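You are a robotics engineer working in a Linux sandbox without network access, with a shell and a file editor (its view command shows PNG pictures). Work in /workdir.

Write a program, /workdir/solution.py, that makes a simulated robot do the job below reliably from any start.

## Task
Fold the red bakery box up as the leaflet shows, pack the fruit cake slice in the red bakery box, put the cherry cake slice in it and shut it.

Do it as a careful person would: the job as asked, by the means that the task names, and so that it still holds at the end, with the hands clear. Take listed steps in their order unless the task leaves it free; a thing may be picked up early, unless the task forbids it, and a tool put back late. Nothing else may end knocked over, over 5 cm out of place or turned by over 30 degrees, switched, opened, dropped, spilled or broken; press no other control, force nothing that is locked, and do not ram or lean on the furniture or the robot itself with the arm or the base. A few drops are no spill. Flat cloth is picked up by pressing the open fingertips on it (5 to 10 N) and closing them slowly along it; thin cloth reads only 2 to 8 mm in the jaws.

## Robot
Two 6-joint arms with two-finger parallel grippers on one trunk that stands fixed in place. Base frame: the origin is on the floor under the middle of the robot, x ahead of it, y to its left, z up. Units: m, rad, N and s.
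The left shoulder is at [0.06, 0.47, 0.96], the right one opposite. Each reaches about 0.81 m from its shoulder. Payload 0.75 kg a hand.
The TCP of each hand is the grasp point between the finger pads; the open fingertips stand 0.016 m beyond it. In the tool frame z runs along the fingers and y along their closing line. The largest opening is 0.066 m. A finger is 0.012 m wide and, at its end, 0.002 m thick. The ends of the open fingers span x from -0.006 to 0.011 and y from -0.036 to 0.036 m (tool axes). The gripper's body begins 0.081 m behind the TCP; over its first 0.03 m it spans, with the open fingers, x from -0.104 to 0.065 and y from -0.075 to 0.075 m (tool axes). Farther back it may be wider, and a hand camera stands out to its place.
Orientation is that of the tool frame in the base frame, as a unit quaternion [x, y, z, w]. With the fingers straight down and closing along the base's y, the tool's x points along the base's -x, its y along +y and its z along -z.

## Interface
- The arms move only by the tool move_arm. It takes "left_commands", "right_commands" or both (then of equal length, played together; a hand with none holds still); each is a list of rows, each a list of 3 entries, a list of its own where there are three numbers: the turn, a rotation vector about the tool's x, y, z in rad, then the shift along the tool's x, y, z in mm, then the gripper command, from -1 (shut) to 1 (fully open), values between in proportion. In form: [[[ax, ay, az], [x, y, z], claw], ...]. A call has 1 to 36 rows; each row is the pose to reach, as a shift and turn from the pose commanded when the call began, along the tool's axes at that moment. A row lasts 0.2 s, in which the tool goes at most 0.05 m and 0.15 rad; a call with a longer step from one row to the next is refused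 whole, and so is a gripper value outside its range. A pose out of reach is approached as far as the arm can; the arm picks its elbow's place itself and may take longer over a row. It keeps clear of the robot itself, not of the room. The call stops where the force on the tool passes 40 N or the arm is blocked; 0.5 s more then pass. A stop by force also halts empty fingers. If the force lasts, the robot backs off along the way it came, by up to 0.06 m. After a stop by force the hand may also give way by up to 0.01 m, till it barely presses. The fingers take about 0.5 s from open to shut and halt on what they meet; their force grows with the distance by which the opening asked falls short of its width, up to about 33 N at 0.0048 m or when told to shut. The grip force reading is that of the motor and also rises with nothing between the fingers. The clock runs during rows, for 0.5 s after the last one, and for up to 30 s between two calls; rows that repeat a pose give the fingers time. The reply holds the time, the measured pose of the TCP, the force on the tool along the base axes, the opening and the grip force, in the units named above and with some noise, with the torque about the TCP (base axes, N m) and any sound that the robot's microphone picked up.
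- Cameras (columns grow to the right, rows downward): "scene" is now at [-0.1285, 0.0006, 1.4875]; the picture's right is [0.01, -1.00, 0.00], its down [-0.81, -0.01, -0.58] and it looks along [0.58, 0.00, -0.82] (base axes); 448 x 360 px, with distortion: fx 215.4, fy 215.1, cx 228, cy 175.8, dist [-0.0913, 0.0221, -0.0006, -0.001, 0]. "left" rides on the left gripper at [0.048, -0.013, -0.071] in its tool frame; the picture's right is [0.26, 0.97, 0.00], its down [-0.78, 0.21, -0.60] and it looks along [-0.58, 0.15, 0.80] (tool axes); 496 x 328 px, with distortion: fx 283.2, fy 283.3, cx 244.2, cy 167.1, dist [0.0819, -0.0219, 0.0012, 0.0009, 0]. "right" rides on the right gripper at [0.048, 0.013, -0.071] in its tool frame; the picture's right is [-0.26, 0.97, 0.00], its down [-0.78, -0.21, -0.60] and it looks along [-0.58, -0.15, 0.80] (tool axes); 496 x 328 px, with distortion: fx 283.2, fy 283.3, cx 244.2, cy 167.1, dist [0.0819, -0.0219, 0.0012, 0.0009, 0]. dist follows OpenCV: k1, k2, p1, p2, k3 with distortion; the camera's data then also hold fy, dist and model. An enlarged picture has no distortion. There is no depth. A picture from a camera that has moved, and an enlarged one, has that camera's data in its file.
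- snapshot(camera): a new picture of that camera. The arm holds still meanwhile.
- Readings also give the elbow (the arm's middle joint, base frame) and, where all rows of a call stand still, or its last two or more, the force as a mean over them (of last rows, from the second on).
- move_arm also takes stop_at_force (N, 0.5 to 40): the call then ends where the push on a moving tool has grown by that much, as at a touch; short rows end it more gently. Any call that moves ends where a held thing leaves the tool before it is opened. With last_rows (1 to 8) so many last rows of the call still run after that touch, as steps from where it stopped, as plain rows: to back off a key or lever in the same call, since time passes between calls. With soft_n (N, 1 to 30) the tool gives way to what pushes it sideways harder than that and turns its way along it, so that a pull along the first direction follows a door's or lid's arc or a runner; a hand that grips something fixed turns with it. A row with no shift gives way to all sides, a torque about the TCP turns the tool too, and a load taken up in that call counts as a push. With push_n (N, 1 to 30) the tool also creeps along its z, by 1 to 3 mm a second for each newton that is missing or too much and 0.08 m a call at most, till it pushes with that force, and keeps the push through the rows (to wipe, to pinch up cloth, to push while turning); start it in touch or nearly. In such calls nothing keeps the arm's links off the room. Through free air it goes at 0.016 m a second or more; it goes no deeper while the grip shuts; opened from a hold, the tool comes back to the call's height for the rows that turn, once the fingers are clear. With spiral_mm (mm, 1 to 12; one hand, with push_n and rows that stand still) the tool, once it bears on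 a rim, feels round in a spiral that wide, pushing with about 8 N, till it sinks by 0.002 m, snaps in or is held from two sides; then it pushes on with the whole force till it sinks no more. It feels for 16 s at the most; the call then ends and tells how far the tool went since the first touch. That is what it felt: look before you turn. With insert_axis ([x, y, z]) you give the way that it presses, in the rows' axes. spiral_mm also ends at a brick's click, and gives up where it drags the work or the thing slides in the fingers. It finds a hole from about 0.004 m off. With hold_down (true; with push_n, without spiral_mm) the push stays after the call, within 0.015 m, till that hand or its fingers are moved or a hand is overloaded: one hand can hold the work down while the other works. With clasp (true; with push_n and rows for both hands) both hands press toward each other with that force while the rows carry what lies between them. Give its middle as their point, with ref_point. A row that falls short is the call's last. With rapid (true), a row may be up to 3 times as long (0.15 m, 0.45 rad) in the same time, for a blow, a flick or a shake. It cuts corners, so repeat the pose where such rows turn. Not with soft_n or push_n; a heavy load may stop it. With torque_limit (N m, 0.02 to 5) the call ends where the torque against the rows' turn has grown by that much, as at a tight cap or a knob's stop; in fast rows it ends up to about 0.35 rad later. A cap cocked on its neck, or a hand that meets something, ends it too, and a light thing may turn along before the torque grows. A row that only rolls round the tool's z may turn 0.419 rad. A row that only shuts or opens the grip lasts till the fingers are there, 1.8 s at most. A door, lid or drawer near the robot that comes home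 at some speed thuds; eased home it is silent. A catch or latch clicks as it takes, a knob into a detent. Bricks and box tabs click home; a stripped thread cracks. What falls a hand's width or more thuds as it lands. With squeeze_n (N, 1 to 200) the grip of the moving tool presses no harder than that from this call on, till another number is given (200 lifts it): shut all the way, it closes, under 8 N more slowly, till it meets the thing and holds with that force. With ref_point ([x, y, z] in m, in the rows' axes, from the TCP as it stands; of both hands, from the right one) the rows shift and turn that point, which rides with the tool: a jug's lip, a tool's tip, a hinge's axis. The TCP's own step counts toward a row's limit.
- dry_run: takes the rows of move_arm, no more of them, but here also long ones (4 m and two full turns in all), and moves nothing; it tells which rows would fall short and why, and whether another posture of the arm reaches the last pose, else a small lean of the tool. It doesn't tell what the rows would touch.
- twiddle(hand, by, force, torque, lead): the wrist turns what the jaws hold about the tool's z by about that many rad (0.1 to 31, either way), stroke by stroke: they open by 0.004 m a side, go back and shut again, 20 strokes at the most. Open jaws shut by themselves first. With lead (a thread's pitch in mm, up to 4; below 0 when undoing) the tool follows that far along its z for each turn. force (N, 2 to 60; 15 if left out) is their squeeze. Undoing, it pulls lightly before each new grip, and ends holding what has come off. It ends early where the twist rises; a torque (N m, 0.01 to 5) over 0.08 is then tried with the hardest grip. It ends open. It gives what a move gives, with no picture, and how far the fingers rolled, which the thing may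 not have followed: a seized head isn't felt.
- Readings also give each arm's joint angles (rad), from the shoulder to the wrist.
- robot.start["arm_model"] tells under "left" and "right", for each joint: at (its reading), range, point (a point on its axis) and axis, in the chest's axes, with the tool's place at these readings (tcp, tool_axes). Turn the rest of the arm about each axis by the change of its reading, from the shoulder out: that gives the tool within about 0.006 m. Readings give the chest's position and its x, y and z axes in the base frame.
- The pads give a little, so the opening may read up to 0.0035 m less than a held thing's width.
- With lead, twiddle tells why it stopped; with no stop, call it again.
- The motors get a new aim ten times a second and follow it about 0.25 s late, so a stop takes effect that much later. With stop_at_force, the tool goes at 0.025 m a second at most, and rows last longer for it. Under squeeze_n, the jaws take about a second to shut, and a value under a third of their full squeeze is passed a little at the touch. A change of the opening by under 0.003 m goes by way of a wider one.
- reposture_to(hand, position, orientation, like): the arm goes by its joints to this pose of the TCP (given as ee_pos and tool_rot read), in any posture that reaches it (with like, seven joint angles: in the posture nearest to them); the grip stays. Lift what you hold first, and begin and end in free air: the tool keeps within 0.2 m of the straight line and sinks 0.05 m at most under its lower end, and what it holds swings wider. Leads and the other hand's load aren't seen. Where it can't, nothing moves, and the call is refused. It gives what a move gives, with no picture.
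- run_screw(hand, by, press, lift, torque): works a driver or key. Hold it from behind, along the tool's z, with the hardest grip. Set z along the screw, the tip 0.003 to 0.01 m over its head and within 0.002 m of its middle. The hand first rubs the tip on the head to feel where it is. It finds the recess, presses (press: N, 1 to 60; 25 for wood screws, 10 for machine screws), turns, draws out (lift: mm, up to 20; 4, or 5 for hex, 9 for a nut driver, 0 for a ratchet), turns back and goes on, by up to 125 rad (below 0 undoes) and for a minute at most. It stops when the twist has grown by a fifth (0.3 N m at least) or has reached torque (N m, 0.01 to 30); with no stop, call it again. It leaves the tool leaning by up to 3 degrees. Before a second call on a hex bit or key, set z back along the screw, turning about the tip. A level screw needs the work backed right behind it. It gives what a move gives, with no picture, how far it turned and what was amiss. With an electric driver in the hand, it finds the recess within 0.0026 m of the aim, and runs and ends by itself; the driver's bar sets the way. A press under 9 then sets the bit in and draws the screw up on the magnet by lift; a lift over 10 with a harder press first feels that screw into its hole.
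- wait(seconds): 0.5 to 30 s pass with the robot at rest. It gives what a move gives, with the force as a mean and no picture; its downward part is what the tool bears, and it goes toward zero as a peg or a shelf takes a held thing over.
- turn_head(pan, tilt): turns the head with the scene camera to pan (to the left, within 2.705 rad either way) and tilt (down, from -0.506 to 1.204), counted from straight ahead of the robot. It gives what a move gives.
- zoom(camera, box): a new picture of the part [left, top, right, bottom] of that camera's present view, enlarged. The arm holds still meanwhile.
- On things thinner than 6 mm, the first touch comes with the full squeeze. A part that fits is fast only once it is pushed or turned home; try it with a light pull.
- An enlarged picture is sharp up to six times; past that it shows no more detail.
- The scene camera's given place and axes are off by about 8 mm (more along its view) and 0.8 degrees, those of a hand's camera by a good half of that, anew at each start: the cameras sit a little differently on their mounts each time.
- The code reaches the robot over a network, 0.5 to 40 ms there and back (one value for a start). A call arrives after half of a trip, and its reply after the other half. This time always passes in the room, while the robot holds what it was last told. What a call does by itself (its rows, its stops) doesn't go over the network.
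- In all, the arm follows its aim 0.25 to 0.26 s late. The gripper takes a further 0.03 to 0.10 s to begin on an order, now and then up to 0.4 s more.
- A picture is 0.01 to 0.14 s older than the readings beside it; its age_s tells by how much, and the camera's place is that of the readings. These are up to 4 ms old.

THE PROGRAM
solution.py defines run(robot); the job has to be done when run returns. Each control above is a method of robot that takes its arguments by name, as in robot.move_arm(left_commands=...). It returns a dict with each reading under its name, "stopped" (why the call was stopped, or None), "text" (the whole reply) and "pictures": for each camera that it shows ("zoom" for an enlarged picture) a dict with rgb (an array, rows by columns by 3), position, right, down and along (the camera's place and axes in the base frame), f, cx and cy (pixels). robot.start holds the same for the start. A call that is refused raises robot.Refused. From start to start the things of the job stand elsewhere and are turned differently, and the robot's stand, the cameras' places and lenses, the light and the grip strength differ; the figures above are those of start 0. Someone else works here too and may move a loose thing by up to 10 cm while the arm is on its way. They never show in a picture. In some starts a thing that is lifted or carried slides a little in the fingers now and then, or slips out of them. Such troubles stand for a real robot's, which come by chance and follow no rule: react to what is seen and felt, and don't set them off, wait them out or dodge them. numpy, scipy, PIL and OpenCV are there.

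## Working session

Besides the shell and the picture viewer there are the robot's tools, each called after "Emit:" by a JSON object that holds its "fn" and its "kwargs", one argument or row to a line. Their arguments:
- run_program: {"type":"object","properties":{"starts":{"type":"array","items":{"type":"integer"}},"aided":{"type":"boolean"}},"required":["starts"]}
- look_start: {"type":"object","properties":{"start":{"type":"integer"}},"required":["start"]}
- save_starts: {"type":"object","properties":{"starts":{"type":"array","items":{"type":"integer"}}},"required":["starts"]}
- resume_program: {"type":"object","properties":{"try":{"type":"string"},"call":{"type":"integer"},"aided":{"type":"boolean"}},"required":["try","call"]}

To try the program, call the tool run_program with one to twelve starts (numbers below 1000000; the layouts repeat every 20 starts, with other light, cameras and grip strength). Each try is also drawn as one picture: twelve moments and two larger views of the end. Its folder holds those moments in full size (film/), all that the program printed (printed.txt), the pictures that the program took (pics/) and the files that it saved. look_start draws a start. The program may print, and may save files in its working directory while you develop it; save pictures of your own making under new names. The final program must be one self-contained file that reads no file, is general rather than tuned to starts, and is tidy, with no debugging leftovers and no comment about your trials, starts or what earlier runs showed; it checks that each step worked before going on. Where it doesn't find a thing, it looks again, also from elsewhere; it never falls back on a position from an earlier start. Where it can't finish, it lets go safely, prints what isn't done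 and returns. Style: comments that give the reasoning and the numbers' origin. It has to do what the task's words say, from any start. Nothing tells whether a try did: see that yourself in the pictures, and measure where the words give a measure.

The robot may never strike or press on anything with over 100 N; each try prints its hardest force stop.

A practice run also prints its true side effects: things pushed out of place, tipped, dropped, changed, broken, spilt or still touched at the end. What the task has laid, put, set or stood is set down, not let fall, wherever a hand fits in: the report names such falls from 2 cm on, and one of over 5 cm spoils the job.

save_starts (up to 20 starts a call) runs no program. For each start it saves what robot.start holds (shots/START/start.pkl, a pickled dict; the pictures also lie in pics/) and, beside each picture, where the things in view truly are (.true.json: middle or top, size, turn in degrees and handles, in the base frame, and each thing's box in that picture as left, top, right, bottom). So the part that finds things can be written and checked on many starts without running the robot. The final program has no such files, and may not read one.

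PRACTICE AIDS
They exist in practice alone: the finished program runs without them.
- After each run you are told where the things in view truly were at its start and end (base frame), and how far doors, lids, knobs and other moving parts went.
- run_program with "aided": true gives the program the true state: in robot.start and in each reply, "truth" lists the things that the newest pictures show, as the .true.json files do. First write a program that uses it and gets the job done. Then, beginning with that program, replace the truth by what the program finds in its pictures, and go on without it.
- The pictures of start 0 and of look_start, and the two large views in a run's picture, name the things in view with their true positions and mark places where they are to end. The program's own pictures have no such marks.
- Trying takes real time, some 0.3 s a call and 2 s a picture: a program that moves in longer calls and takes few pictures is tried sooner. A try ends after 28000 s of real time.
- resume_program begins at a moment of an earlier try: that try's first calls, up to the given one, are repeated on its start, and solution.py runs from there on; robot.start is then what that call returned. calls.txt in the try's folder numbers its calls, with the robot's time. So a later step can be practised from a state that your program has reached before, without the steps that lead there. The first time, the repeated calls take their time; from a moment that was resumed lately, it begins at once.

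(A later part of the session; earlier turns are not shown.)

```bash
cd /workdir; cat src/f_rig.py src/b_card.py; cat dev/hooks.py
```

```text
# ----------------------------------------------------------------------------------------------- moving, looking

def blend(first, second, t):
    """A pose between two poses."""
    return first[0] + (second[0] - first[0]) * t, rotation(rotvec(second[1] @ first[1].T) * t) @ first[1]


def spans(first, second, shift, turn):
    return max(norm(second[0] - first[0]) / shift, norm(rotvec(second[1] @ first[1].T)) / turn)


class Rig:
    """Moves the fingertips to true poses in the box frame, making up for the arms' errors, sag and friction."""

    def __init__(self, robot):
        self.robot, self.reply, self.world = robot, robot.start, World()
        self.planner = Planner(self.world)
        self.scene = {k: v for k, v in robot.start['pictures']['scene'].items() if k != 'rgb'}
        self.q = {h: self.read_joints(h) for h in HANDS}
        self.aim = dict(self.q)  # the joint readings last aimed at
        self.command = {h: forward(h, q - sag_and_friction(h, q)[0]) for h, q in self.q.items()}
        self.heading = {h: np.zeros(6) for h in HANDS}  # the way each joint last turned, from -1 to 1
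        self.goal = {}  # the pose in the box frame last aimed at, while it holds
        self.claw, self.force = dict.fromkeys(HANDS, 1.), dict.fromkeys(HANDS, ZERO)
        self.clicks = 0

    def read_joints(self, hand):
        """The joint readings, sharpened by the tool's pose, which is given to more digits."""
        q = np.delete(self.reply[hand + '_joint angles'], 2) * SIGNS[hand]
        (p, R), (p0, R0), J = read_pose(self.reply, hand), forward(hand, q), jacobian(hand, q)
        weighted = J.T * np.repeat([.0002, .002], 3) ** -2.
        return q + np.linalg.solve(weighted @ J + np.eye(6) / .001 ** 2, weighted @ np.r_[p - p0, rotvec(R @ R0.T)])

    def take(self, reply):
        self.reply = reply
        self.clicks += sum(line.count('click') for line in reply['text'].split('\n') if line.startswith('heard'))
        for hand in HANDS:
            q = self.read_joints(hand)
            self.world.arm_moved(hand, norm(q - self.q[hand]))
            self.q[hand] = q

    def tips(self, hand):
        return self.world.tips(hand, self.q[hand])

    def width(self, hand):
        return self.reply[hand + '_grip_width'] * 1000

    def borne(self, hand):
        """The force with which the tool presses down."""
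        return self.reply[hand + '_ft_force'][2]

    def wait(self, seconds):
        self.take(self.robot.wait(seconds=seconds))

    def move(self, **arguments):
        self.take(self.robot.move_arm(**arguments))
        if self.reply['stopped'] or 'out of reach' in self.reply['text']:
            reason = self.reply['stopped'] or 'a pose was out of reach'
            for hand in HANDS:
                self.restate(hand)
            raise Stuck(reason)

    def restate(self, hand):
        """Rows count from the commanded pose, which a stop changes: this makes it a known one again."""
        q = self.q[hand]
        p, R = forward(hand, q - sag_and_friction(hand, q)[0])
        try:
            self.take(self.robot.reposture_to(hand=hand, position=p.tolist(),
                                              orientation=Rotation.from_matrix(R).as_quat().tolist(),
                                              like=np.insert(q * SIGNS[hand], 2, 0).tolist()))
        except self.robot.Refused:
            p, R = read_pose(self.reply, hand)
        self.command[hand], self.aim[hand], self.heading[hand], self.force[hand] = (p, R), q, np.zeros(6), ZERO
        self.goal.pop(hand, None)

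    def commanded(self, hand, q, force, shoulder):
        """The pose to command so that the joints come to read q while the tool presses with this force."""
        give = jacobian(hand, q)[:3].T @ self.world.box()[0] @ force / STIFFNESS
        if shoulder > 0:
            give[1] = max(give[1], 0)
        q = q + give
        self.heading[hand] = np.clip(self.heading[hand] + (q - self.aim[hand]) / .002, -1, 1)
        if shoulder:
            self.heading[hand][1:3] = shoulder, 0
        self.aim[hand], self.force[hand] = q, force
        sag, friction = sag_and_friction(hand, q)
        return forward(hand, q - sag + friction * self.heading[hand])

    def play(self, paths, shoulder=0):
        """Plays lists of (joints, claw, force) for one hand or both."""
        rows, last = {h: [] for h in paths}, dict(self.command)
        for i in range(max(map(len, paths.values()))):
            steps = {h: path[min(i, len(path) - 1)] for h, path in paths.items()}
            poses = {h: self.commanded(h, q, force, shoulder) for h, (q, _, force) in steps.items()}
            count = int(max(spans(last[h], poses[h], .048, .145) for h in paths)) + 1  # within a row's limits
            for h in paths:
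                rows[h] += [(*blend(last[h], poses[h], (k + 1) / count), steps[h][1]) for k in range(count)]
            last = poses
        for i in range(0, max(map(len, rows.values())), 36):
            arguments = {}
            for h in rows:
                (p0, R0), part = self.command[h], rows[h][i:i + 36]
                arguments[h + '_commands'] = [[rotvec(R0.T @ R).tolist(), (R0.T @ (p - p0) * 1000).tolist(),
                                               float(np.clip(claw, -1, 1))] for p, R, claw in part]
                self.command[h], self.claw[h] = part[-1][:2], part[-1][2]
            self.move(**arguments)

    def follow(self, ways, shift=20., turn=.13):
        """Straight lines through each hand's waypoints; two hands pass theirs together."""
        at = {h: Way(*(self.goal.get(h) or self.tips(h)), self.claw[h], None, force=self.force[h]) for h in ways}
        q, paths = dict(self.q), {h: [] for h in ways}
        for step in zip(*ways.values()):
            to = dict(zip(ways, step))
            count = int(max(max(spans(at[h], to[h], shift, turn), norm(to[h].force - at[h].force) / 8) for h in ways))
            for h, t in product(ways, np.linspace(0, 1, count + 2)[1:]):
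                a, b = at[h], to[h]
                q[h] = self.world.joints(h, *blend(a, b, t), q[h])
                paths[h].append((q[h], a.claw + (b.claw - a.claw) * t, a.force + (b.force - a.force) * t))
            at = to
        self.goal.update({h: at[h][:2] for h in ways})
        self.play(paths)

    def do(self, option, first, last, **pace):
        self.follow({option.hand: option.ways[first:last]}, **pace)

    def creep(self, hand, start, steps, shoulder):
        """Small steps (shift, force, claw) from the joints `start`, for working within a millimetre of the table.

        A joint that turns back jumps by its friction, so the elbow stays still, the shoulder only bears down (1)
        or rises (-1), and the base joint and the wrist do the rest."""
        def tip(q):
            p, R = forward(hand, q)
            return p + R @ TIP / 1000

        free, axes_used = np.array([1, shoulder < 0, 0, .3, 1, 0]), 2 + (shoulder < 0)
        q, path = start + [0, .004 * (shoulder > 0), 0, 0, 0, 0], []
        origin = tip(q)
        for shift, force, claw in steps:
            for _ in range(3):
                axes, points = chain(hand, q)[2:]
                error = origin + self.world.box()[0] @ shift / 1000 - tip(q)
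                J = np.cross(axes, tip(q) - points).T * free
                q = q + free * (np.linalg.pinv(J[:axes_used]) @ error[:axes_used])
            path.append((q, claw, force))
        self.goal.pop(hand, None)
        self.play({hand: path}, shoulder)

    def grip(self, hand, claw, **limits):
        self.claw[hand] = claw
        self.move(**{hand + '_commands': [[[0, 0, 0], [0, 0, 0], float(claw)]]}, **limits)

    def travel(self, goals):
        """Through free air to each hand's (joints, claw): at once if the arms keep apart, else one by one."""
        planner, orders = self.planner, [list(goals.items()), list(goals.items())[::-1]]
        if len(goals) == 2:  # where each hand is in the other's way, one is parked first
            orders += [[(hand, (PARKED[hand], goal[1])), first, (hand, goal)] for first, (hand, goal) in orders]
        for order in orders:
            at, legs = {h: (self.aim[h], self.claw[h]) for h in HANDS}, []
            for h, (q, claw) in order:
                line = planner.route(h, at[h][0], q, (at[h][1], claw), planner.spheres(OTHER[h], *at[OTHER[h]]))
                if line is None:
                    break
                legs.append({h: [(x, claw, ZERO) for x in line]})
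                at[h] = q, claw
            else:
                break
        else:
            raise Stuck('no free way for the arms')
        if len(legs) == 2:
            both = {**legs[0], **legs[1]}
            if all(apart(*[planner.spheres(h, *path[min(i, len(path) - 1)][:2]) for h, path in both.items()]) > 20
                   for i in range(max(map(len, both.values())))):
                legs = [both]
        for leg in legs:
            for h in leg:
                self.goal.pop(h, None)
            self.play(leg)

    def ready(self, *options, parked=()):
        """Brings hands to the first waypoints of their options, and parks others."""
        goals = {o.hand: (self.world.joints(o.hand, *o.ways[0][:2], o.joints[0]), o.ways[0].claw) for o in options}
        goals.update({h: (PARKED[h], 1.) for h in parked if np.abs(self.aim[h] - PARKED[h]).max() > .02})
        if goals:
            self.travel(goals)

    def touched(self, hand, z, width=0.):
        """Tells the filter that the lower fingertip rests on something z over the table."""
        corners = SHUT_FINGERS[:8] + np.outer(np.repeat([1, -1], 4), [0, width / 2, 0])
        self.world.felt(hand, self.q[hand], TIP + corners[np.argmin(corners @ self.tips(hand)[1][2])], z)

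    def snapshot(self, name):
        return self.robot.snapshot(camera=name)['pictures'][name]

    def zoom(self, xy, half):
        """An enlarged picture of the scene, `half` pixels to either side of a place on the table."""
        size = np.array([half, .8 * half])
        middle = project(self.world.camera('scene', self.scene), np.r_[xy / 1000, TABLE + .02])
        middle = np.clip(middle, size, [447, 359] - size)
        box = np.r_[middle - size, middle + size].astype(int).tolist()
        return self.robot.zoom(camera='scene', box=box)['pictures']['zoom']

    def picture(self, name, half=70):
        """A picture of the box, and the joints it was taken at."""
        if name == 'scene':
            return name, self.zoom(placed(np.array([0, 50, 0]), self.world.pose)[:2], half), None
        return name, self.snapshot(name), self.q[name]

    def look(self, *names):
        for name in names:
            self.world.fit(*self.picture(name))

    def calibrate(self, hand, picture):
        p, R = read_pose(self.reply, hand)
        self.world.mount[hand] = fit_mount(seen_from(picture, R, p), self.width(hand))


# ------------------------------------------------------------------------------------------------------ things

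# Sizes measured in pictures of the things as they lie on the table.
CARD = 3.
BOARD, SLICE = (130, 190, 10), (100, 48, 20)

Panel = namedtuple('Panel', 'parent hinge axis outline')


def mirrored(points):
    return [(-x, y) for x, y in points]


def symmetric(points):
    return points + mirrored(points)[::-1]


def pair_of(name, parents, hinge, axis, outline):
    return {name + 'R': Panel(parents[0], hinge, axis, outline),
            name + 'L': Panel(parents[-1], (-hinge[0], hinge[1]), (axis[0], -axis[1]), mirrored(outline))}


# The flat blank. A crease's angle is 0 when flat and 90 in the finished box. The front wall is double: 'top' is
# the strip along its upper edge, and 'inner' the layer whose tabs click into the floor.
SIDES, FRONT_EARS, BACK_EARS, WINGS = [(n + 'R', n + 'L') for n in ('side', 'front ear', 'back ear', 'wing')]
PANELS = {
    'floor': Panel(None, (0, 0), (1, 0), symmetric([(76.5, -74), (76.5, 74)])),
    **pair_of('side', ['floor'], (76.5, 0), (0, -1), [(76.5, -70.7), (127.8, -70.7), (127.8, 70.7), (76.5, 70.7)]),
    **pair_of('front ear', SIDES, (0, -70.7), (-1, 0),
              [(80, -70.7), (80, -130.3), (116.5, -130.3), (126.3, -111.5), (126.3, -70.7)]),
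    **pair_of('back ear', SIDES, (0, 70.7), (1, 0),
              [(80, 70.7), (80, 129.3), (116.5, 129.3), (126.3, 110), (126.3, 70.7)]),
    'front': Panel('floor', (0, -74), (-1, 0), symmetric([(78, -74), (78, -125.2)])),
    'top': Panel('front', (0, -125.2), (-1, 0), symmetric([(74.5, -125.2), (74.5, -132)])),
    'inner': Panel('top', (0, -132), (-1, 0), symmetric([(74, -132), (71.3, -181.2)])),
    'back': Panel('floor', (0, 74), (1, 0), symmetric([(77.5, 74), (77.5, 125.2)])),
    'lid': Panel('back', (0, 125.2), (1, 0), symmetric([(72.5, 125.2), (72.5, 263.2)])),
    **pair_of('wing', ['lid'], (72, 0), (0, -1),
              [(72, 131.5), (80, 133.7), (88, 138.7), (96, 146.7), (104, 157), (116, 178), (116, 239.5), (72, 257)]),
    'flap': Panel('lid', (0, 263.2), (1, 0), symmetric([(68, 263.2), (56.5, 307)]))}
NAMES = list(PANELS)
CREASES = NAMES[1:]
RIMS = {name: half_planes(panel.outline) for name, panel in PANELS.items()}
FLAT = dict.fromkeys(CREASES, 0.)
FRONT_WALL = ('front', 'top', 'inner') + FRONT_EARS


def family(name):
    """A panel and all that hangs on it."""
    return (name,) + tuple(m for child in CREASES if PANELS[child].parent == name for m in family(child))


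def moved_by(creases):
    return [name for name in NAMES if any(name in family('top' if c == 'roll' else c) for c in creases)]


def bent(angles, **new):
    """Angles with some changed. 'roll' stands for the two creases along the front wall's top, which bend as one."""
    if 'roll' in new:
        new['top'] = new['inner'] = new.pop('roll') / 2
    return {**angles, **new}


def angle_of(angles, name):
    return angles['top'] + angles['inner'] if name == 'roll' else angles[name]


def between_states(first, last, count):
    return [{k: first[k] + (last[k] - first[k]) * t for k in first} for t in np.linspace(0, 1, count)]


def exact_frames(angles):
    """For each panel the turn and shift that take the flat blank (z = 0 in mid card) into the box frame."""
    found = {'floor': (np.eye(3), UP * CARD / 2)}
    for name in CREASES:
        parent, hinge, axis, _ = PANELS[name]
        R, t = found[parent]
        Q = rx(rad(angles[name]) * axis[0]) if axis[0] else ry(rad(angles[name]) * axis[1])
        o = np.array([*hinge, 0.])
        found[name] = R @ Q, t + R @ (o - Q @ o)
    return found


@lru_cache(2000)
def kept_frames(values):
    return exact_frames(dict(zip(CREASES, values)))


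def frames(angles):
    return kept_frames(tuple(round(angles[name], 1) for name in CREASES))


def on_panel(angles, name, x, y, z=0.):
    R, t = frames(angles)[name]
    return R @ [x, y, z] + t


def inward(angles, name):
    """The way in which a panel moves as it is folded further."""
    return frames(angles)[name][0][:, 2]


def card_polygons(angles, names=NAMES):
    found = frames(angles)
    return [np.array(PANELS[n].outline) @ found[n][0][:, :2].T + found[n][1] for n in names]


def edge_samples():
    """Points every 4 mm along the blank's cut edges: panel, x, y and the outward direction."""
    rows = []
    for index, name in enumerate(CREASES, 1):
        corners = np.array(PANELS[name].outline)
        for a, b in zip(corners, np.roll(corners, -1, 0)):
            out = unit([b[1] - a[1], a[0] - b[0]])
            out *= np.sign(out @ (a - corners.mean(0)))
            count = max(1, int(norm(b - a) / 4))
            for p in a + np.outer((np.arange(count) + .5) / count, b - a):
                if any(outside(RIMS[other], p + out * .8) < .01 for other in NAMES if other != name):
                    continue
                if name != 'inner' or out[1] > -.9 or not 24 < abs(p[0]) < 61:
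                    rows.append([index, *p, *out])
                elif 27 < abs(p[0]) < 58:  # a tab
                    rows.append([index, *(p + out * 3), *out])
    for side in (1, -1):  # the slots in the floor
        for x in side * np.arange(27, 59, 4.):
            rows += [[0, x, -66.2, 0, -1], [0, x, -70.2, 0, 1]]
        rows += [[0, side * 24, -68.2, side, 0], [0, side * 60.5, -68.2, -side, 0]] * 2
    return np.array(rows)


EDGES = edge_samples()


def edges_of(names):
    return np.isin(EDGES[:, 0], [NAMES.index(name) for name in names])


def edge_points(angles, eye, rows=EDGES, face=None):
    """Edge samples in the box frame, on the face that is turned to the eye.

    Also gives their outward directions, their panels' normals and how squarely the eye looks on these."""
    found, index = exact_frames(angles), rows[:, 0].astype(int)
    R, t = [np.array([found[name][k] for name in NAMES])[index] for k in (0, 1)]
    points, normals = R[:, :, 0] * rows[:, 1:2] + R[:, :, 1] * rows[:, 2:3] + t, R[:, :, 2]
    facing = ((eye - points) * normals).sum(1) / norm(eye - points, axis=1)
    face = np.sign(facing) if face is None else face
    return (points + normals * face[:, None] * CARD / 2, R[:, :, 0] * rows[:, 3:4] + R[:, :, 1] * rows[:, 4:5],
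            normals, facing)


def outline(angles):
    return edge_points(angles, UP * 500)[0]


def hidden(angles, eye, points, rows=EDGES):
    """Which edge samples lie behind another panel."""
    behind = np.zeros(len(points), bool)
    for index, (name, (R, t)) in enumerate(exact_frames(angles).items()):
        e, q = (eye - t) @ R, (points - t) @ R
        s = e[2] / (e[2] - q[:, 2] + 1e-9)
        crossing = e + (q - e) * s[:, None]
        behind |= (rows[:, 0] != index) & (s > 0) & (q[:, 2] * e[2] < 0) & (outside(RIMS[name], crossing) < 1)
    return behind




# DEV HOOKS
import time, pickle, traceback
np.set_printoptions(precision=1,suppress=True,linewidth=200)
DBG={'views':[],'f':open('log.txt','w'),'states':{},'t':{},'calls':0,'truth':{},'seen':{},'t0':time.time(),'verbose':globals().get('VERBOSE',0)}
TRUE={'sideR':'right side','sideL':'left side','front earR':'right front ear','front earL':'left front ear','back earR':'right back ear','back earL':'left back ear','front':'front wall','top':'wall top','inner':'inner wall','back':'back wall','lid':'lid','wingR':'right lid wing','wingL':'left lid wing','flap':'lid flap'}
_print=print
def log(*a): _print(*a,file=DBG['f'],flush=True)
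def print(*a): _print(*[str(x)[:90] for x in a]); log('>>',*a)
def short(n): return n.replace('front ear','fe').replace('back ear','be')
def true_angles(): return {n:DBG['truth']['red bakery box '+v]['now'] for n,v in TRUE.items() if 'red bakery box '+v in DBG['truth']}
def news():
    old=DBG['seen']; new={k:v for k,v in true_angles().items() if abs(v-old.get(k,0))>2.4}; old.update(new); out=' '.join(f'{short(k)}={v:.0f}' for k,v in new.items())
    for k in ('red bakery box','fruit cake slice','cherry cake slice'):
        b=DBG['truth'].get(k)
        if b:
            v=np.r_[np.array(b['centre'])*1000-[0,0,740],b['yaw'],b['tilt']]
            if np.abs(v-old.get(k,999)).max()>2.5: old[k]=v; out+=' <%s %.0f %.0f z%.0f %.0f t%.0f>'%(k[0],*v)
    return out
def describe(o):
    R=o.ways[1].R; return f"{o.hand[0]}{o.cost:.1f}/g{min(o.gap,99):.0f}/az{np.degrees(np.arctan2(R[1,2],R[0,2])):.0f}t{tilt_of(R):.0f}{o.ways[min(2,len(o.ways)-1)].p.round().astype(int).tolist()}".replace(' ','')
def snap(s):
    d={k:v for k,v in s.__dict__.items() if k not in('robot','reply','world','planner','holder','worker')}
    d.update(w=s.world.__dict__,blocks={k:tuple(v) for k,v in s.planner.blocks.items()},table=s.planner.table,holder=s.holder and (s.holder.cost,s.holder.hand,[tuple(x) for x in s.holder.ways]),step=DBG.get('step',0),dbg=(DBG['calls'],DBG['truth']))
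    DBG['states'][DBG['calls']]=pickle.dumps(d)
def restore(robot,blob):
    d=pickle.loads(blob); s=Job.__new__(Job); s.world=World(); s.world.__dict__.update(d.pop('w')); s.planner=Planner(s.world); s.planner.blocks={k:Block(*v) for k,v in d.pop('blocks').items()}; s.planner.table=d.pop('table'); DBG['step']=d.pop('step'); DBG['calls'],DBG['truth']=d.pop('dbg')
    s.sprung={}; s.__dict__.update(d); s.holder=s.holder and Option(*s.holder[:2],[Way(*x) for x in s.holder[2]],None,None); s.worker=None; s.robot=robot; s.reply=robot.start
    if 'left_ee_pos' not in s.reply: s.wait(.5)
    return s
class Timed:
    def __init__(s,r): s.r=r; s.start=r.start; s.Refused=r.Refused; s.note(r.start)
    def note(s,o): DBG['truth'].update({t['name']:t for t in o.get('truth') or []})
    def __getattr__(s,n):
        def f(**k):
            t=time.time(); o=getattr(s.r,n)(**k); DBG['calls']+=1; e=DBG['t'].setdefault(n,[0,0]); e[0]+=1; e[1]+=time.time()-t; s.note(o)
            for l in o.get('text','').split('\n'):
                if l.startswith(('heard','stopped')) or 'out of reach' in l: log('!!',DBG['calls'],l[:110])
            if time.time()-DBG['t0']>globals().get('LIMIT',3000): raise TimeoutError
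            return o
        return f
def wrap(cls,name):
    old=getattr(cls,name)
    def deco(f): setattr(cls,name,lambda s,*a,**k:f(s,lambda:old(s,*a,**k),*a,**k))
    return deco
def trace(s,tag,h): log(f"#{DBG['calls']}",tag,news(),f"{h[0]}{s.tips(h)[0].round().astype(int)} F{np.round(s.reply[h+'_ft_force']).astype(int)} w{s.width(h):.1f}")
@wrap(Rig,'follow')
def _(s,call,ways,*a,**k):
    call()
    if DBG['verbose']:
        for h,w in ways.items(): trace(s,f'to{w[-1].p.round().astype(int)}',h)
@wrap(Rig,'grip')
def _(s,call,h,*a,**k):
    call()
    if DBG['verbose']: trace(s,'grip',h)
@wrap(Rig,'creep')
def _(s,call,h,*a):
    call()
    if DBG['verbose']: trace(s,'creep',h)
@wrap(Job,'arrange')
def _(s,call,*a):
    t=time.time(); c=DBG['calls']; o=call(); log(f"#{c} plan",*map(describe,o if isinstance(o,tuple) else [o]),f'{time.time()-t:.0f}s'); return o
@wrap(Job,'move_box')
def _(s,call,o):
    goal=s.world.pose; goal=np.r_[placed(o.ways[-1].carried,goal)[:2],goal[2]+o.ways[-1].carried[2]]; call(); log(f"#{DBG['calls']} moved",describe(o),(goal*[1,1,57.3]).round(),(s.world.pose*[1,1,57.3]).round(),news())
@wrap(Job,'measure')
def _(s,call,creases,expected,**k):
    x,P=s.world.x.copy(),s.world.P.copy(); n=len(DBG['views']); b=s.world.angles(); call(); a,t=s.world.angles(),true_angles(); DBG.setdefault('measures',[]).append((DBG['calls'],creases,expected,b,None,n,len(DBG['views']),t))
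    log(f"#{DBG['calls']} t{s.reply['time_s']:.0f} measured",*[f"{short(c)} {a[c]:.0f}({t.get(c,np.nan):.0f})" for c in CREASES if c in creases or abs(a[c]-t.get(c,a[c]))>6 or 'roll' in creases and c in('top','inner')],(s.world.pose*[1,1,57.3]).round(),news())
@wrap(Job,'find_slice')
def _(s,call,kind,near):
    o=call(); log(f"#{DBG['calls']}",kind,(o[0]*[1,1,57.3]).round(),o[1],news()); return o
_fit_slice=fit_slice
def fit_slice(c,pose,z):
    o=_fit_slice(c,pose,z); DBG['views'].append((DBG['calls'],'slice',c,(pose,z),None,None,dict(DBG['truth']),None))
    if DBG['verbose']>1: log('slice fit',relative(pose,o[0])*[1,1,57.3],round(float(o[1]),2))
    return o
def draw(c,ang,sc=1.5):
    im=cv2.resize(c['rgb'],None,fx=sc,fy=sc,interpolation=cv2.INTER_CUBIC); P=edge_points(ang,c['position'])[0]; v=~hidden(ang,c['position'],P)&((P-c['position'])@c['along']>20)
    for u in (project(c,P[v])+.5)*sc-.5:
        if np.abs(u).max()<5000: cv2.circle(im,(int(round(u[0])),int(round(u[1]))),1,(0,255,0),-1)
    return im
@wrap(World,'fit')
def _(w,call,name,c,q,*a):
    DBG['views'].append((DBG['calls'],name,{**c,'rgb':cv2.imencode('.jpg',c['rgb'],[1,96])[1]},q,w.x.copy(),w.P.astype(np.float32),dict(DBG['truth']),dict(w.mount))); call()
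    cv2.imwrite(f"v{DBG['calls']:03d}_{len(DBG['views'])%10}{name}.jpg",draw(w.camera_in_box(name,c,q),w.angles())[...,::-1])
def shot(s,tag,k=45): cv2.imwrite(f's_{tag}.jpg',s.zoom(s.world.pose[:2],k)['rgb'][...,::-1])
def steps(s,last=None,verbose=()):
    for i,(name,fin,act,tries) in enumerate(s.steps()):
        def action(): snap(s); act()
        step=(fin,action,tries)
        if i<DBG.get('step',0): continue
        DBG['step']=i; old=DBG['verbose']; DBG['verbose']=old or any(v in name for v in verbose); s.work(name,*step); DBG['verbose']=old; log(f"== {name} #{DBG['calls']} t{s.reply['time_s']:.0f} real {time.time()-DBG['t0']:.0f}")
        if last and last in name: break
def run(robot):
    import base64
    robot=Timed(robot); s=DBG['job']=restore(robot,base64.b64decode(RESUME)) if 'RESUME' in globals() else Job(robot)
    try: test(s)
    except Stuck as e: log('STUCK',e)
    except Exception: log(traceback.format_exc()[-500:])
    finally:
        snap(s); pickle.dump((DBG['views'],DBG.get('measures')),open('views.pkl','wb')); pickle.dump(DBG['states'],open('states.pkl','wb')); log('END',round(time.time()-DBG['t0']),s.reply['time_s'],{k:(v[0],round(v[1])) for k,v in DBG['t'].items()},news())
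```

```bash
cd /workdir; cat src/d_world.py; cat dev/res.py dev/ed.py; ls runs | tail -5
```

```text
# --------------------------------------------------------------------------------------------------- the filter

# The state: the box's pose, its creases, the scene camera's shift and turn, and for each arm its joints' offsets
# (6), a shift and turn of the whole (6), the joints' give under load (4) and a shift and turn that fade as the arm
# moves on (6). The spreads follow the stated errors: 8 mm and 0.8 degrees, and some mm and 2 to 6 degrees.
BOX, ANGLES, SCENE = slice(0, 3), slice(3, 17), slice(17, 23)
ARM = {'left': slice(23, 45), 'right': slice(45, 67)}
ARM_SPREAD = np.r_[.015, .02, .025, [.045] * 3, 9, 9, 7, [.008] * 3, .002, .004, .02, .02, [1.5] * 3, [.009] * 3]
SPREAD = np.r_[18, 18, .06, [.3] * 14, [7] * 3, [.011] * 3, ARM_SPREAD, ARM_SPREAD]


class World:
    """A Kalman filter for where the box, its panels, the fingertips and the cameras truly are."""

    def __init__(self):
        self.x, self.P, self.mount = np.zeros(len(SPREAD)), np.diag(SPREAD ** 2), {}

    @property
    def pose(self):
        return self.x[BOX].copy()

    def box(self, x=None):
        x = self.x if x is None else x
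        return rz(x[2]), np.r_[x[:2] / 1000, TABLE]

    def angles(self, x=None):
        return dict(zip(CREASES, (self.x if x is None else x)[ANGLES].tolist()))

    def expect(self, angles, spread):
        for name, angle in angles.items():
            i = ANGLES.start + CREASES.index(name)
            self.P[i, :] = self.P[:, i] = 0
            self.x[i], self.P[i, i] = angle, spread ** 2

    def box_may_have_moved(self, mm):
        self.P[BOX, BOX] += np.diag([mm, mm, mm / 160]) ** 2

    def arm_moved(self, hand, way):
        i, kept = np.arange(ARM[hand].stop - 6, ARM[hand].stop), np.exp(-way / 1.5)
        self.x[i] *= kept
        self.P[i, :] *= kept
        self.P[:, i] *= kept
        self.P[i, i] += (1 - kept ** 2) * ARM_SPREAD[-6:] ** 2

    def tcp(self, hand, q, x=None):
        """The true pose of the TCP at these joint readings."""
        a = (self.x if x is None else x)[ARM[hand]]
        load = gravity(hand, q)[1:5] - [5, 3, 0, 0]  # counted from a middling posture
        p, R = forward(hand, q + a[:6] + np.r_[0, a[12:16] * load, 0])
        return p + (a[6:9] + a[16:19]) / 1000, rotation(a[9:12] + a[19:22]) @ R

    def tips(self, hand, q):
        """The true pose of the fingertips in the box frame."""
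        (p, R), (Rb, origin) = self.tcp(hand, q), self.box()
        return Rb.T @ ((p - origin) * 1000 + R @ TIP), Rb.T @ R

    def rough_joints(self, hand, p, R):
        """Joint readings for any number of fingertip poses in the box frame, without the give under load."""
        a, (Rb, origin) = self.x[ARM[hand]], self.box()
        p = origin + ((p - R @ TIP) @ Rb.T - a[6:9] - a[16:19]) / 1000
        return inverse(hand, p, rotation(-a[9:12] - a[19:22]) @ Rb @ R) - a[:6]

    def joints(self, hand, p, R, near):
        """The joint readings at which the fingertips truly have this pose in the box frame."""
        q, (Rb, origin) = self.rough_joints(hand, p, R), self.box()
        q = q if np.abs(q - near).max() < 1.5 else near
        p, R, lever = origin + Rb @ (p - R @ TIP) / 1000, Rb @ R, np.array([1, 1, 1, .2, .2, .2])
        for _ in range(8):
            at, turned = self.tcp(hand, q)
            error = np.r_[p - at, rotvec(R @ turned.T)] * lever
            if np.abs(error).max() < 1e-4:
                break
            J = jacobian(hand, q) * lever[:, None]
            q = q + np.clip(np.linalg.solve(J.T @ J + 1e-6 * np.eye(6), J.T @ error), -.3, .3)
        if np.abs(error).max() > 2e-3 or (q < Q_LOW + .02).any() or (q > Q_HIGH - .02).any() or q[2] < .3:
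            raise Stuck(f'the {hand} hand does not reach')
        return q

    def camera(self, name, picture, q=None, x=None):
        """A picture's camera with its true place and axes in the base frame."""
        if name == 'scene':
            error = (self.x if x is None else x)[SCENE]
            return nudged(picture, error[:3] / 1000, error[3:])
        p, R = self.tcp(name, q, x)
        return carried({**picture, **self.mount[name]}, R, p + R @ self.mount[name]['position'] / 1000)

    def camera_in_box(self, name, picture, q=None, x=None):
        return seen_from(self.camera(name, picture, q, x), *self.box(x))

    def derivatives(self, function, *parts):
        """The derivatives of a function of the state by the parts of the state that it depends on."""
        now, steps = function(self.x), np.diag(.01 * np.sqrt(np.diag(self.P)))
        H = np.zeros((len(now), len(self.x)))
        for j in np.r_[parts]:
            H[:, j] = (function(self.x + steps[j]) - now) / steps[j, j]
        return H

    def felt(self, hand, q, point, z):
        """Takes in that a point of the tool touches something z over the table, unless that is hard to believe."""
        def height(x):
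            p, R = self.tcp(hand, q, x)
            return (p[2:] - TABLE) * 1000 + R[2] @ point

        H, error = self.derivatives(height, ARM[hand])[0], z - height(self.x)[0]
        variance = H @ self.P @ H + .7 ** 2
        if abs(error) < 3 * np.sqrt(variance) + 2:
            gain = self.P @ H / variance
            self.x, self.P = self.x + gain * error, self.P - np.outer(gain, gain) * variance

    def fit(self, name, picture, q, reach=8, without=()):
        """Takes in the card's edges in a picture, looking at least `reach` pixels from where they are due."""
        r, g, b = smooth(picture['rgb'], .7).transpose(2, 0, 1)
        redness, robot = r - (g + b) / 2, robot_mask(picture['rgb'])
        first = self.camera_in_box(name, picture, q)

        def shown(x):  # all that one picture can tell: the camera's pose in the box frame, and the creases
            camera = self.camera_in_box(name, picture, q, x)
            return np.r_[camera['position'], 100 * rotvec(axes_of(camera) @ axes_of(first).T), x[ANGLES]]

        H = self.derivatives(shown, BOX, SCENE if name == 'scene' else ARM[name])
        H[6:, ANGLES] = np.eye(len(CREASES))
        root = np.linalg.cholesky(H @ self.P @ H.T + 1e-6 * np.eye(len(H)))
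        gain, z = self.P @ H.T @ np.linalg.inv(root).T, np.zeros(len(H))
        # The less sure the camera's pose, the farther the edges may be from their places.
        drift = root[:3] / norm(first['position']) + np.cross(root[3:6].T / 100, first['along']).T
        reach = int(np.clip(1.5 * first['f'] * norm(axes_of(first)[:, :2].T @ drift) + 4, reach, 35))
        for pixels in [reach] + [n for n in (25, 15, 8, 5, 3, 3) if n < reach]:
            x = self.x + gain @ z
            camera = self.camera_in_box(name, picture, q, x)
            i, found, across, face = find_card_edges(camera, self.angles(x), redness, robot, pixels, without)
            if len(i) < 8:
                return

            def misses(d):
                moved, angles = nudged(camera, d[:3], d[3:6] / 100), dict(zip(CREASES, x[ANGLES] + d[6:]))
                points = edge_points(angles, moved['position'], EDGES[i], face)[0]
                return ((project(moved, points) - found) * across).sum(1)

            residuals = misses(np.zeros(len(z)))
            J = np.column_stack([(misses(e * .02) - residuals) / .02 for e in np.eye(len(z))]) @ root
            # Neighbouring samples share their errors, so each counts a quarter.
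            step, information = robust_step(J, residuals, z, np.maximum(.8, pixels / 2 * .8 ** np.arange(8)), .25)
            z = z + step
        self.x = self.x + gain @ z
        self.P = self.P - gain @ (np.eye(len(z)) - np.linalg.inv(information)) @ gain.T


import sys,pickle,base64,glob
d=glob.glob(f'/workdir/runs/{int(sys.argv[1]):03d}_*')[0]
open('/workdir/dev/resume.py','w').write('RESUME=%r\n'%base64.b64encode(pickle.load(open(d+'/states.pkl','rb'))[int(sys.argv[2])]))
print(d, [l for l in open(d+'/calls.txt') if l.split()[0]==sys.argv[2]])
def sub(f,a,b):
    f='/workdir/src/'+{'a':'a_arms','b':'b_card','c':'c_vision','d':'d_world','e':'e_planner','f':'f_rig','g':'g_paths','h':'h_job'}[f]+'.py' if len(f)==1 else f
    s=open(f).read(); assert s.count(a)==1,(f,a,s.count(a)); open(f,'w').write(s.replace(a,b))
def between(f,a,b,new):
    f='/workdir/src/'+{'a':'a_arms','b':'b_card','c':'c_vision','d':'d_world','e':'e_planner','f':'f_rig','g':'g_paths','h':'h_job'}[f]+'.py' if len(f)==1 else f
    s=open(f).read(); assert s.count(a)==1,(f,a,s.count(a)); i=s.index(a); j=s.index(b,i) if b else len(s); open(f,'w').write(s[:i]+new+s[j:])
068_start0
069_start0
070_start4
071_start4
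072_start4
```

```bash
cd /workdir; cat src/e_planner.py; sed -n 1,140p src/a_arms.py
```

```text
# ------------------------------------------------------------------------------------------------- the planner

# A waypoint in the box frame: fingertip pose, gripper command, the creases' angles at that moment, what the fingers
# may touch, the force to press with, and how far the box has been carried along.
Way = namedtuple('Way', 'p R claw angles touch force carried', defaults=((), ZERO, None))
# Something to keep clear of: its outline, its height, and how far it draws back per mm of height.
Block = namedtuple('Block', 'planes top lean')


class Paths:
    """A family of hand paths (cost, waypoints) that would all do one job, stacked for testing them at once."""

    def __init__(self, paths):
        groups = {}
        for path in paths:
            groups.setdefault(len(path[1]), []).append(path)
        self.groups = [(group, np.array([[w.p for w in ways] for _, ways in group]),
                        np.array([[w.R for w in ways] for _, ways in group])) for group in groups.values()]


class Option:
    """A path that one arm reaches."""

    def __init__(self, cost, hand, ways, joints, rough):
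        self.cost, self.hand, self.ways, self.joints, self.rough = cost, hand, ways, joints, rough
        self.spheres, self.gap = None, np.inf


def apart(first, second):
    return (cdist(first[:, :3], second[:, :3]) - first[:, 3:] - second[:, 3]).min()


def crowding(gap):
    return .12 * np.maximum(0, 25 - gap)


class Planner:
    """Chooses among paths and finds ways through free air. A cost of 1 is about 30 degrees of needless lean."""

    def __init__(self, world):
        self.world, self.blocks, self.table, self.failed = world, {}, None, []

    def spheres(self, hand, q, claw, pose=None):
        """Hand and forearm as spheres in the box frame."""
        (p, R), (Rb, origin) = pose or self.world.tips(hand, q), self.world.box()
        shape = hand_spheres(round(opening(claw)))
        elbow = Rb.T @ (SHOULDER[hand] + rz(q[0]) @ ry(q[1]) @ UPPER_ARM - origin) * 1000
        wrist = p - R[:, 2] * (WRIST_TO_TCP * 1000 + TIP[2])
        forearm = np.c_[wrist + np.outer(np.linspace(.1, 1, 8), elbow - wrist), np.full(8, 30.)]
        return np.vstack([np.c_[shape[:, :3] @ R.T + p, shape[:, 3]], forearm])

    def distance(self, name, points):
        planes, top, lean = self.blocks[name]
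        out, over = outside(planes, points) + lean * points[:, 2], points[:, 2] - top
        return np.hypot(np.maximum(out, 0), np.maximum(over, 0)) + np.minimum(np.maximum(out, over), 0)

    def room(self, pose, rim):
        """The clearance of the card's rim with the box at a pose. A flat lid may slide in under the trunk's top."""
        points = placed(rim, pose)
        return min([self.distance(name, points).min() for name in self.blocks]
                   + [points[points[:, 2] > 60, 0].min(initial=999) - TRUNK_X - 15, -outside(self.table, pose) - 70])

    def gaps(self, spheres, angles, touch=(), carried_to=None):
        """An arm's clearance from each thing. The fingers are allowed a little closer than the rest."""
        n, centres, r = FINGER_SPHERES, spheres[:, :3], spheres[:, 3]
        base, low = placed(centres, self.world.pose), centres[:, 2] - r
        trunk = np.hypot(np.maximum(base[:, 0] - TRUNK_X, 0), np.maximum(base[:, 2] - TRUNK_Z, 0)) - r
        found = {'trunk': trunk.min() - 12, 'table': low[n:].min()}
        if 'table' not in touch:
            found['table'] = min(found['table'], low[:n].min() + 6)
        elif centres[:n, 2].min() < 10:
            found['table edge'] = -outside(self.table, base[:n][centres[:n, 2] < 10]).max() - 5
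        for name in self.blocks:
            found[name] = (self.distance(name, base) - r)[n if name in touch else 0:].min()
        if carried_to is not None:
            centres = (centres - [*carried_to[:2], 0]) @ rz(carried_to[2])
        for name, (R, t) in frames(angles).items():
            if R[2, 2] < .9999 or t[2] > 2:  # a panel that lies flat counts as table
                local = (centres - t) @ R
                gap = np.hypot(np.maximum(outside(RIMS[name], local), 0), local[:, 2]) - CARD / 2 - r
                found[name] = gap[n:].min() if name in touch else min(gap[n:].min(), gap[:n].min() + 3)
        return found

    def options(self, hands, paths, sight=1.):
        """The paths that an arm reaches, the best first. `sight` is the worth of having the card in view."""
        found, rim = [], outline(self.world.angles())[::4]
        # A margin from the stops, from the stretched elbow and from the straight wrist, where the arm is unsteady.
        low = np.maximum(Q_LOW + .12, [-9, -9, .5, -2.3, .25, -9])
        high = np.minimum(Q_HIGH - [.12, .06, .12, .12, .12, .12], [9, 9, 9, 2.3, 9, 9])
        for (group, P, R), hand in product((paths if isinstance(paths, Paths) else Paths(paths)).groups, hands):
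            Q, mount = self.world.rough_joints(hand, P, R), self.world.mount[hand]
            reached = ((Q > low) & (Q < high)).all((1, 2)) & (np.abs(np.diff(Q, axis=1)).max((1, 2)) < 2.2)
            costs = (np.array([cost for cost, _ in group]) + 4 * np.maximum(0, .85 - Q[..., 2].min(1))
                     + 6 * np.maximum(0, Q[..., 1].max(1) - 1.08) + 3 * np.maximum(0, .6 - Q[..., 4].min(1))
                     + np.abs(Q[..., 3::2]).max(1) @ [.3, .12])
            for tried in self.failed:  # what has just failed gives way to something a little different
                if tried.hand == hand:
                    costs += .35 * ((norm(P[:, 1] - tried.ways[1].p, axis=1) < 12)
                                    & (norm(R[:, 1] - tried.ways[1].R, axis=(1, 2)) < .15))
            for i in np.flatnonzero(reached):
                if sight:
                    x, y, z = (((rim - P[i, 1]) @ R[i, 1] + TIP - mount['position']) @ axes_of(mount)).T
                    seen = (z > 30) & (np.abs(x) < .8 * z) & (y > -.55 * z) & (y < .25 * z)
                    costs[i] += 2 * sight * np.exp(-np.minimum(1, 150 / z[seen]).sum() / 10)
                rough = ROUGH_HAND[:, :3] @ R[i].transpose(0, 2, 1) + P[i][:, None]
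                found.append(Option(costs[i], hand, group[i][1], Q[i], rough))
        return sorted(found, key=lambda option: option.cost)

    def clear(self, option):
        """Whether an option keeps clear of the room and the box. A narrow passage adds to its cost."""
        if option.spheres is None:
            option.spheres = []
            for way, q in zip(option.ways[::-1], option.joints[::-1]):
                spheres = self.spheres(option.hand, q, way.claw, (way.p, way.R))
                option.spheres.insert(0, spheres)
                option.gap = min(option.gap, *self.gaps(spheres, way.angles, way.touch, way.carried).values())
                if option.gap < 3:
                    break
            option.cost += .25 * max(0, 14 - option.gap)
        return option.gap >= 3

    def best(self, options):
        found = min(islice(filter(self.clear, options), 12), key=lambda option: option.cost, default=None)
        if found is None:
            raise Stuck('no hand reaches')
        return found

    def pair(self, firsts, seconds, together=False, least=8., upto=None):
        """The best two options of different hands that keep clear of each other, and their cost.

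        The second stands at its last waypoint while the first passes its waypoints (`upto` so many), unless they
        move together."""
        best, limit, radii = None, 7., ROUGH_HAND[:, 3:] + ROUGH_HAND[:, 3]
        for hand in HANDS:
            others = [b for b in seconds if b.hand != hand]
            if not others:
                continue
            rough = np.array([b.rough if together else b.rough[-1:] for b in others])
            costs = np.array([b.cost for b in others])
            for a in firsts:
                if a.hand != hand or a.cost + costs.min() > limit or not self.clear(a):
                    continue
                near = np.flatnonzero(a.cost + costs < limit)
                if not len(near):
                    continue
                gaps = np.min([cdist(rough[near, k * together].reshape(-1, 3), at).reshape(-1, *radii.shape) - radii
                               for k, at in enumerate(a.rough[:upto])], axis=(0, 2, 3))
                bounds, tries = np.where(gaps > least + 6, a.cost + costs[near] + crowding(gaps - 8), np.inf), 0
                for j in np.argsort(bounds):
                    b = others[near[j]]
                    if bounds[j] >= limit or tries > 12:
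                        break
                    if not self.clear(b):
                        costs[near[j]] = np.inf
                        continue
                    tries += 1
                    gap = min(map(apart, a.spheres[:upto], b.spheres if together else repeat(b.spheres[-1])))
                    cost = a.cost + b.cost + crowding(gap)
                    if gap >= least and cost < limit:
                        best, limit = (a, b), cost - .1
        if best is None:
            raise Stuck('no room for both hands')
        return limit, best

    def route(self, hand, start, goal, claws, other):
        """Joint angles from start to goal that keep clear of the room, the box and the other arm, or None."""
        angles = self.world.angles()

        def raised(q, height):
            p, R = forward(hand, q)
            new = inverse(hand, p + UP * height, R)
            fine = new[2] > .45 and new[4] > .2 and (np.abs(new) < Q_HIGH - .05)[3:].all()
            return new if fine and np.abs(new - q).max() < .9 else q - [0, height / .45, 0, 0, 0, 0]

        def backed(q):
            p, R = forward(hand, q)
            new = inverse(hand, p - R[:, 2] * .04, R)
            return new if np.abs(new - q).max() < .6 else q

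        def gap(q, claw):
            spheres = self.spheres(hand, q, claw)
            return min(apart(spheres, other) - 5, *self.gaps(spheres, angles).values())

        if apart(self.spheres(hand, goal, claws[1]), other) < 6:
            return None
        first, last = gap(start, claws[0]), gap(goal, claws[1])
        detours = ([[], [raised(goal, .06)]] + [[raised(start, h), raised(goal, h)] for h in (.06, .12, .2)]
                   + [[raised(start, h), PARKED[hand] - [0, lift, 0, 0, 0, 0], raised(goal, h)]
                      for lift in (0, .3) for h in (.08, .2)]
                   + [[backed(start), raised(backed(start), h), raised(backed(goal), h), backed(goal)]
                      for h in (.06, .15)])
        for margin, detour in product((20, 8, 0), detours):
            line = joint_line(hand, [start] + detour + [goal])
            # Near its ends the way can be no wider than it is there. The jaws take four rows to move.
            if all(gap(q, claw) > min(margin, first - 2 + 4 * i, last - 2 + 4 * (len(line) - i))
                   for i, q in enumerate(line[:-1], 1) for claw in set(claws[i > 4:])):
                return line
        return None


def joint_line(hand, corners):
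    """Straight lines in joint space, in steps that fit a row."""
    line = []
    for a, b in zip(corners, corners[1:]):
        (p0, R0), (p1, R1) = forward(hand, a), forward(hand, b)
        count = int(max(norm(p1 - p0) / .04, norm(rotvec(R1 @ R0.T)) / .135, np.abs(b - a).max() / .15)) + 1
        line += list(np.linspace(a, b, count + 1)[1:])
    return line


"""Folds the flat bakery box, packs the two cake slices into it and shuts it.

The box is modelled as a tree of hinged panels. The edges of that model are fitted to the camera pictures, and one
filter keeps the place of the box, the angles of its creases and the errors of arms and cameras. Each step is
written as a family of hand paths relative to the box. The planner picks paths that the arms reach without meeting
anything, and has the box moved first where there are none. After each step the angles are measured again, and a
step that didn't take is repeated.

The robot is spoken to in m and rad. Everything else is in mm, with the angles of creases and leans in degrees.
The box frame has its origin on the table under the middle of the box's floor, y towards the lid and z up.
"""
from collections import namedtuple
from contextlib import suppress
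from functools import lru_cache, partial
from itertools import islice, product, repeat

import cv2
import numpy as np
from scipy.spatial.distance import cdist
from scipy.spatial.transform import Rotation


class Stuck(Exception):
    """A step can't go on from here."""


class Displaced(Stuck):
    """A thing is no longer where the step was planned for."""


# ---------------------------------------------------------------------------------------------------- geometry

rad, norm = np.radians, np.linalg.norm
UP = np.array([0., 0., 1.])
ZERO = np.zeros(3)


def unit(v):
    return np.asarray(v, float) / norm(v)


def rx(a):
    c, s = np.cos(a), np.sin(a)
    return np.array([[1, 0, 0], [0, c, -s], [0, s, c]])


def ry(a):
    c, s = np.cos(a), np.sin(a)
    return np.array([[c, 0, s], [0, 1, 0], [-s, 0, c]])


def rz(a):
    c, s = np.cos(a), np.sin(a)
    return np.array([[c, -s, 0], [s, c, 0], [0, 0, 1]])


def rotvec(R):
    return Rotation.from_matrix(R).as_rotvec()


def rotation(v):
    return Rotation.from_rotvec(np.asarray(v, float)).as_matrix()


def tool_frame(along, closing):
    """The orientation of a tool whose fingers point `along` and close along `closing`."""
    z = unit(along)
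    y = unit(np.asarray(closing, float) - z * (z @ closing))
    return np.column_stack([np.cross(y, z), y, z])


def tilt_of(R):
    return np.degrees(np.arccos(np.clip(-R[2, 2], -1, 1)))


def orientations(tilts=(0, 12, 24, 36, 46), azimuths=range(0, 360, 30)):
    """Tools that point down and towards an azimuth, at every 30 degrees of roll."""
    found = []
    for tilt in rad(tilts):
        for azimuth in rad(azimuths) if tilt else [0.]:
            d = rz(azimuth)
            R = tool_frame(d[:, 0] * np.sin(tilt) - UP * np.cos(tilt), d[:, 1])
            found += [R @ rz(roll - azimuth) for roll in rad(range(0, 360, 30))]
    return found


def half_planes(polygon):
    """Outward normals N and offsets d of a convex polygon: xy is inside where xy @ N < d."""
    p = np.array(polygon, float)
    e = np.roll(p, -1, 0) - p
    n = np.c_[e[:, 1], -e[:, 0]] / norm(e, axis=1)[:, None]
    n *= np.sign(((p - p.mean(0)) * n).sum(1))[:, None]
    return n.T, (p * n).sum(1)


def outside(planes, points):
    """How far points lie outside a convex polygon, seen from above; negative inside."""
    return (points[..., :2] @ planes[0] - planes[1]).max(-1)


def placed(points, pose):
    """Points carried to a pose (x, y, turn) on the table."""
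    return points @ rz(pose[2]).T + [pose[0], pose[1], 0]


def relative(pose, other):
    """The pose `other` as seen from `pose`."""
    return np.r_[rz(-pose[2])[:2, :2] @ (other[:2] - pose[:2]), other[2] - pose[2]]


def pose_change(d):
    """The size of a change of pose; a turn counts as the way of a point 150 mm out."""
    return norm(d * [1, 1, 150], axis=-1)


def cuboid(size, z=0.):
    return np.array(list(product((-.5, .5), (-.5, .5), (0, 1)))) * size + UP * z


def footprint(size, pose):
    return half_planes(placed(cuboid(size)[[0, 2, 6, 4]], pose)[:, :2])


# -------------------------------------------------------------------------------------------------------- arms

HANDS = ('left', 'right')
OTHER = {'left': 'right', 'right': 'left'}
TABLE = 0.74  # height of the table top
TRUNK_X, TRUNK_Z = 180., 93.  # the robot's trunk: its front face, and its top over the table

# Links, joint ranges and signs are those of robot.start["arm_model"], without its third joint, which never turns.
SHOULDER = {'left': np.array([.06, .47, .96]), 'right': np.array([.06, -.47, .96])}
SIGNS = {'left': np.array([-1., 1, 1, -1, 1, -1]), 'right': np.ones(6)}
UPPER_ARM, FOREARM, WRIST_TO_TCP = np.array([.06, 0, .3]), .3, .1997
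Q_LOW = np.array([-3.054, -1.815, .035, -3.054, -1.832, -3.054])
Q_HIGH = np.array([3.054, 1.221, 3.106, 3.054, 2.199, 3.054])
FLANGE = ry(np.pi / 2)
# Parked hands hang a third of a metre over the table, beside the scene camera's view of the work.
PARKED = {'left': np.array([-.25, -.2, 1.65, 0, 1.55, 0]), 'right': np.array([.25, -.2, 1.65, 0, 1.55, 0])}
STIFFNESS = np.array([125., 450, 400, 30, 100, 30])  # N m / rad: how the joints give under a push on the tool
```

```bash
cd /workdir; grep -n -A14 '^#408' runs/070_start4/log.txt | sed -e 's/  */ /g' | cut -c1-220 | head -40; sed -n 405,425p runs/070_start4/calls.txt | cut -c1-200; ls runs/070_start4 | grep -E '^v4[01]'; cat dev/mont.py
```

```text
61:#408 t604 measured front 52(54) top 21(28) inner 21(12) [383. 97. 4.] front=54 top=28 inner=12
62-== raising the front wall #408 t604 real 771
63:#408 plan r1.9/g21/az63t22[-35,-80,83] l0.3/g28/az0t0[76,12,27] 0s
64-!! 420 stopped in row 1 (right hand): the force on the tool passed its limit at 40 N (the readings are from after the
65->> locking the front wall: stopped in row 1 (right hand): the force on the tool passed its limit at 40 N (the readings are from after the stop); the commanded pose is now the measured one
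66-#427 t634 measured sideR 79(79) top 21(28) inner 20(67) [377. 110. 2.] inner=67 <r 379 110 z1 1 t0>
67-#428 t634 measured sideL 80(80) top 21(28) inner 20(67) [377. 110. 2.] 
68-#429 t634 measured feR 55(81) top 22(28) inner 20(67) [377. 110. 2.] 
69-#430 t634 measured feR 52(81) feL 78(80) top 22(28) inner 20(67) [377. 110. 2.] 
70-#431 t634 measured feR 52(81) front 51(54) top 19(28) inner 19(67) [377. 110. 2.] 
71-#432 plan r2.0/g20/az63t22[-35,-83,85] l0.3/g31/az0t0[76,12,27] 0s
72-#452 t664 measured sideL 88(80) feR 90(81) feL 90(80) front 50(53) top 49(28) inner 49(67) [373. 107. 3.] <r 376 107 z1 2 t0>
73-#452 plan r1.7/g19/az63t22[-35,-62,42] l0.8/g20/az-90t10[76,25,27] 0s
74-!! 463 stopped in row 1 (right hand): the force on the tool passed its limit at 40 N (the readings are from after the
75->> locking the front wall: stopped in row 1 (right hand): the force on the tool passed its limit at 40 N (the readings are from after the stop); the commanded pose is now the measured one
76-#470 t686 measured sideR 79(79) sideL 87(80) feR 90(81) feL 90(80) top 49(28) inner 49(67) [374. 111. 2.] <r 377 111 z1 2 t0>
77-#471 t686 measured sideL 81(80) feR 90(81) feL 90(80) top 49(28) inner 49(67) [375. 111. 2.] 
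405 599.1 s snapshot
406 599.1 s zoom
407 604.2 s move_arm
408 604.2 s zoom
409 607.3 s move_arm
410 612.5 s move_arm
411 612.5 s zoom
412 612.6 s snapshot
413 612.7 s snapshot
414 614.1 s move_arm
415 615.1 s move_arm
416 616.0 s move_arm
417 616.0 s snapshot
418 617.2 s move_arm
419 620.3 s move_arm
420 621.9 s move_arm
421 622.6 s reposture_to
422 623.8 s reposture_to
423 626.0 s move_arm
424 627.5 s move_arm
425 633.5 s move_arm
v408_7scene.jpg
v408_8scene.jpg
v408_9right.jpg
v412_0right.jpg
v413_1left.jpg
v417_2right.jpg
import sys,glob
from PIL import Image, ImageDraw
# usage: mont.py cols scale files...
cols=int(sys.argv[1]); sc=float(sys.argv[2]); fs=sys.argv[3:]
ims=[Image.open(f).convert('RGB') for f in fs]
w=int(max(i.width for i in ims)*sc); h=int(max(i.height for i in ims)*sc)
W=Image.new('RGB',(w*cols,h*((len(ims)+cols-1)//cols)))
for i,(f,im) in enumerate(zip(fs,ims)):
    im=im.resize((int(im.width*sc),int(im.height*sc)),Image.LANCZOS); ImageDraw.Draw(im).text((3,3),f.split('/')[-1][:-4],fill=(0,255,0)); W.paste(im,((i%cols)*w,(i//cols)*h))
W.save('/workdir/pics/m.png')
```

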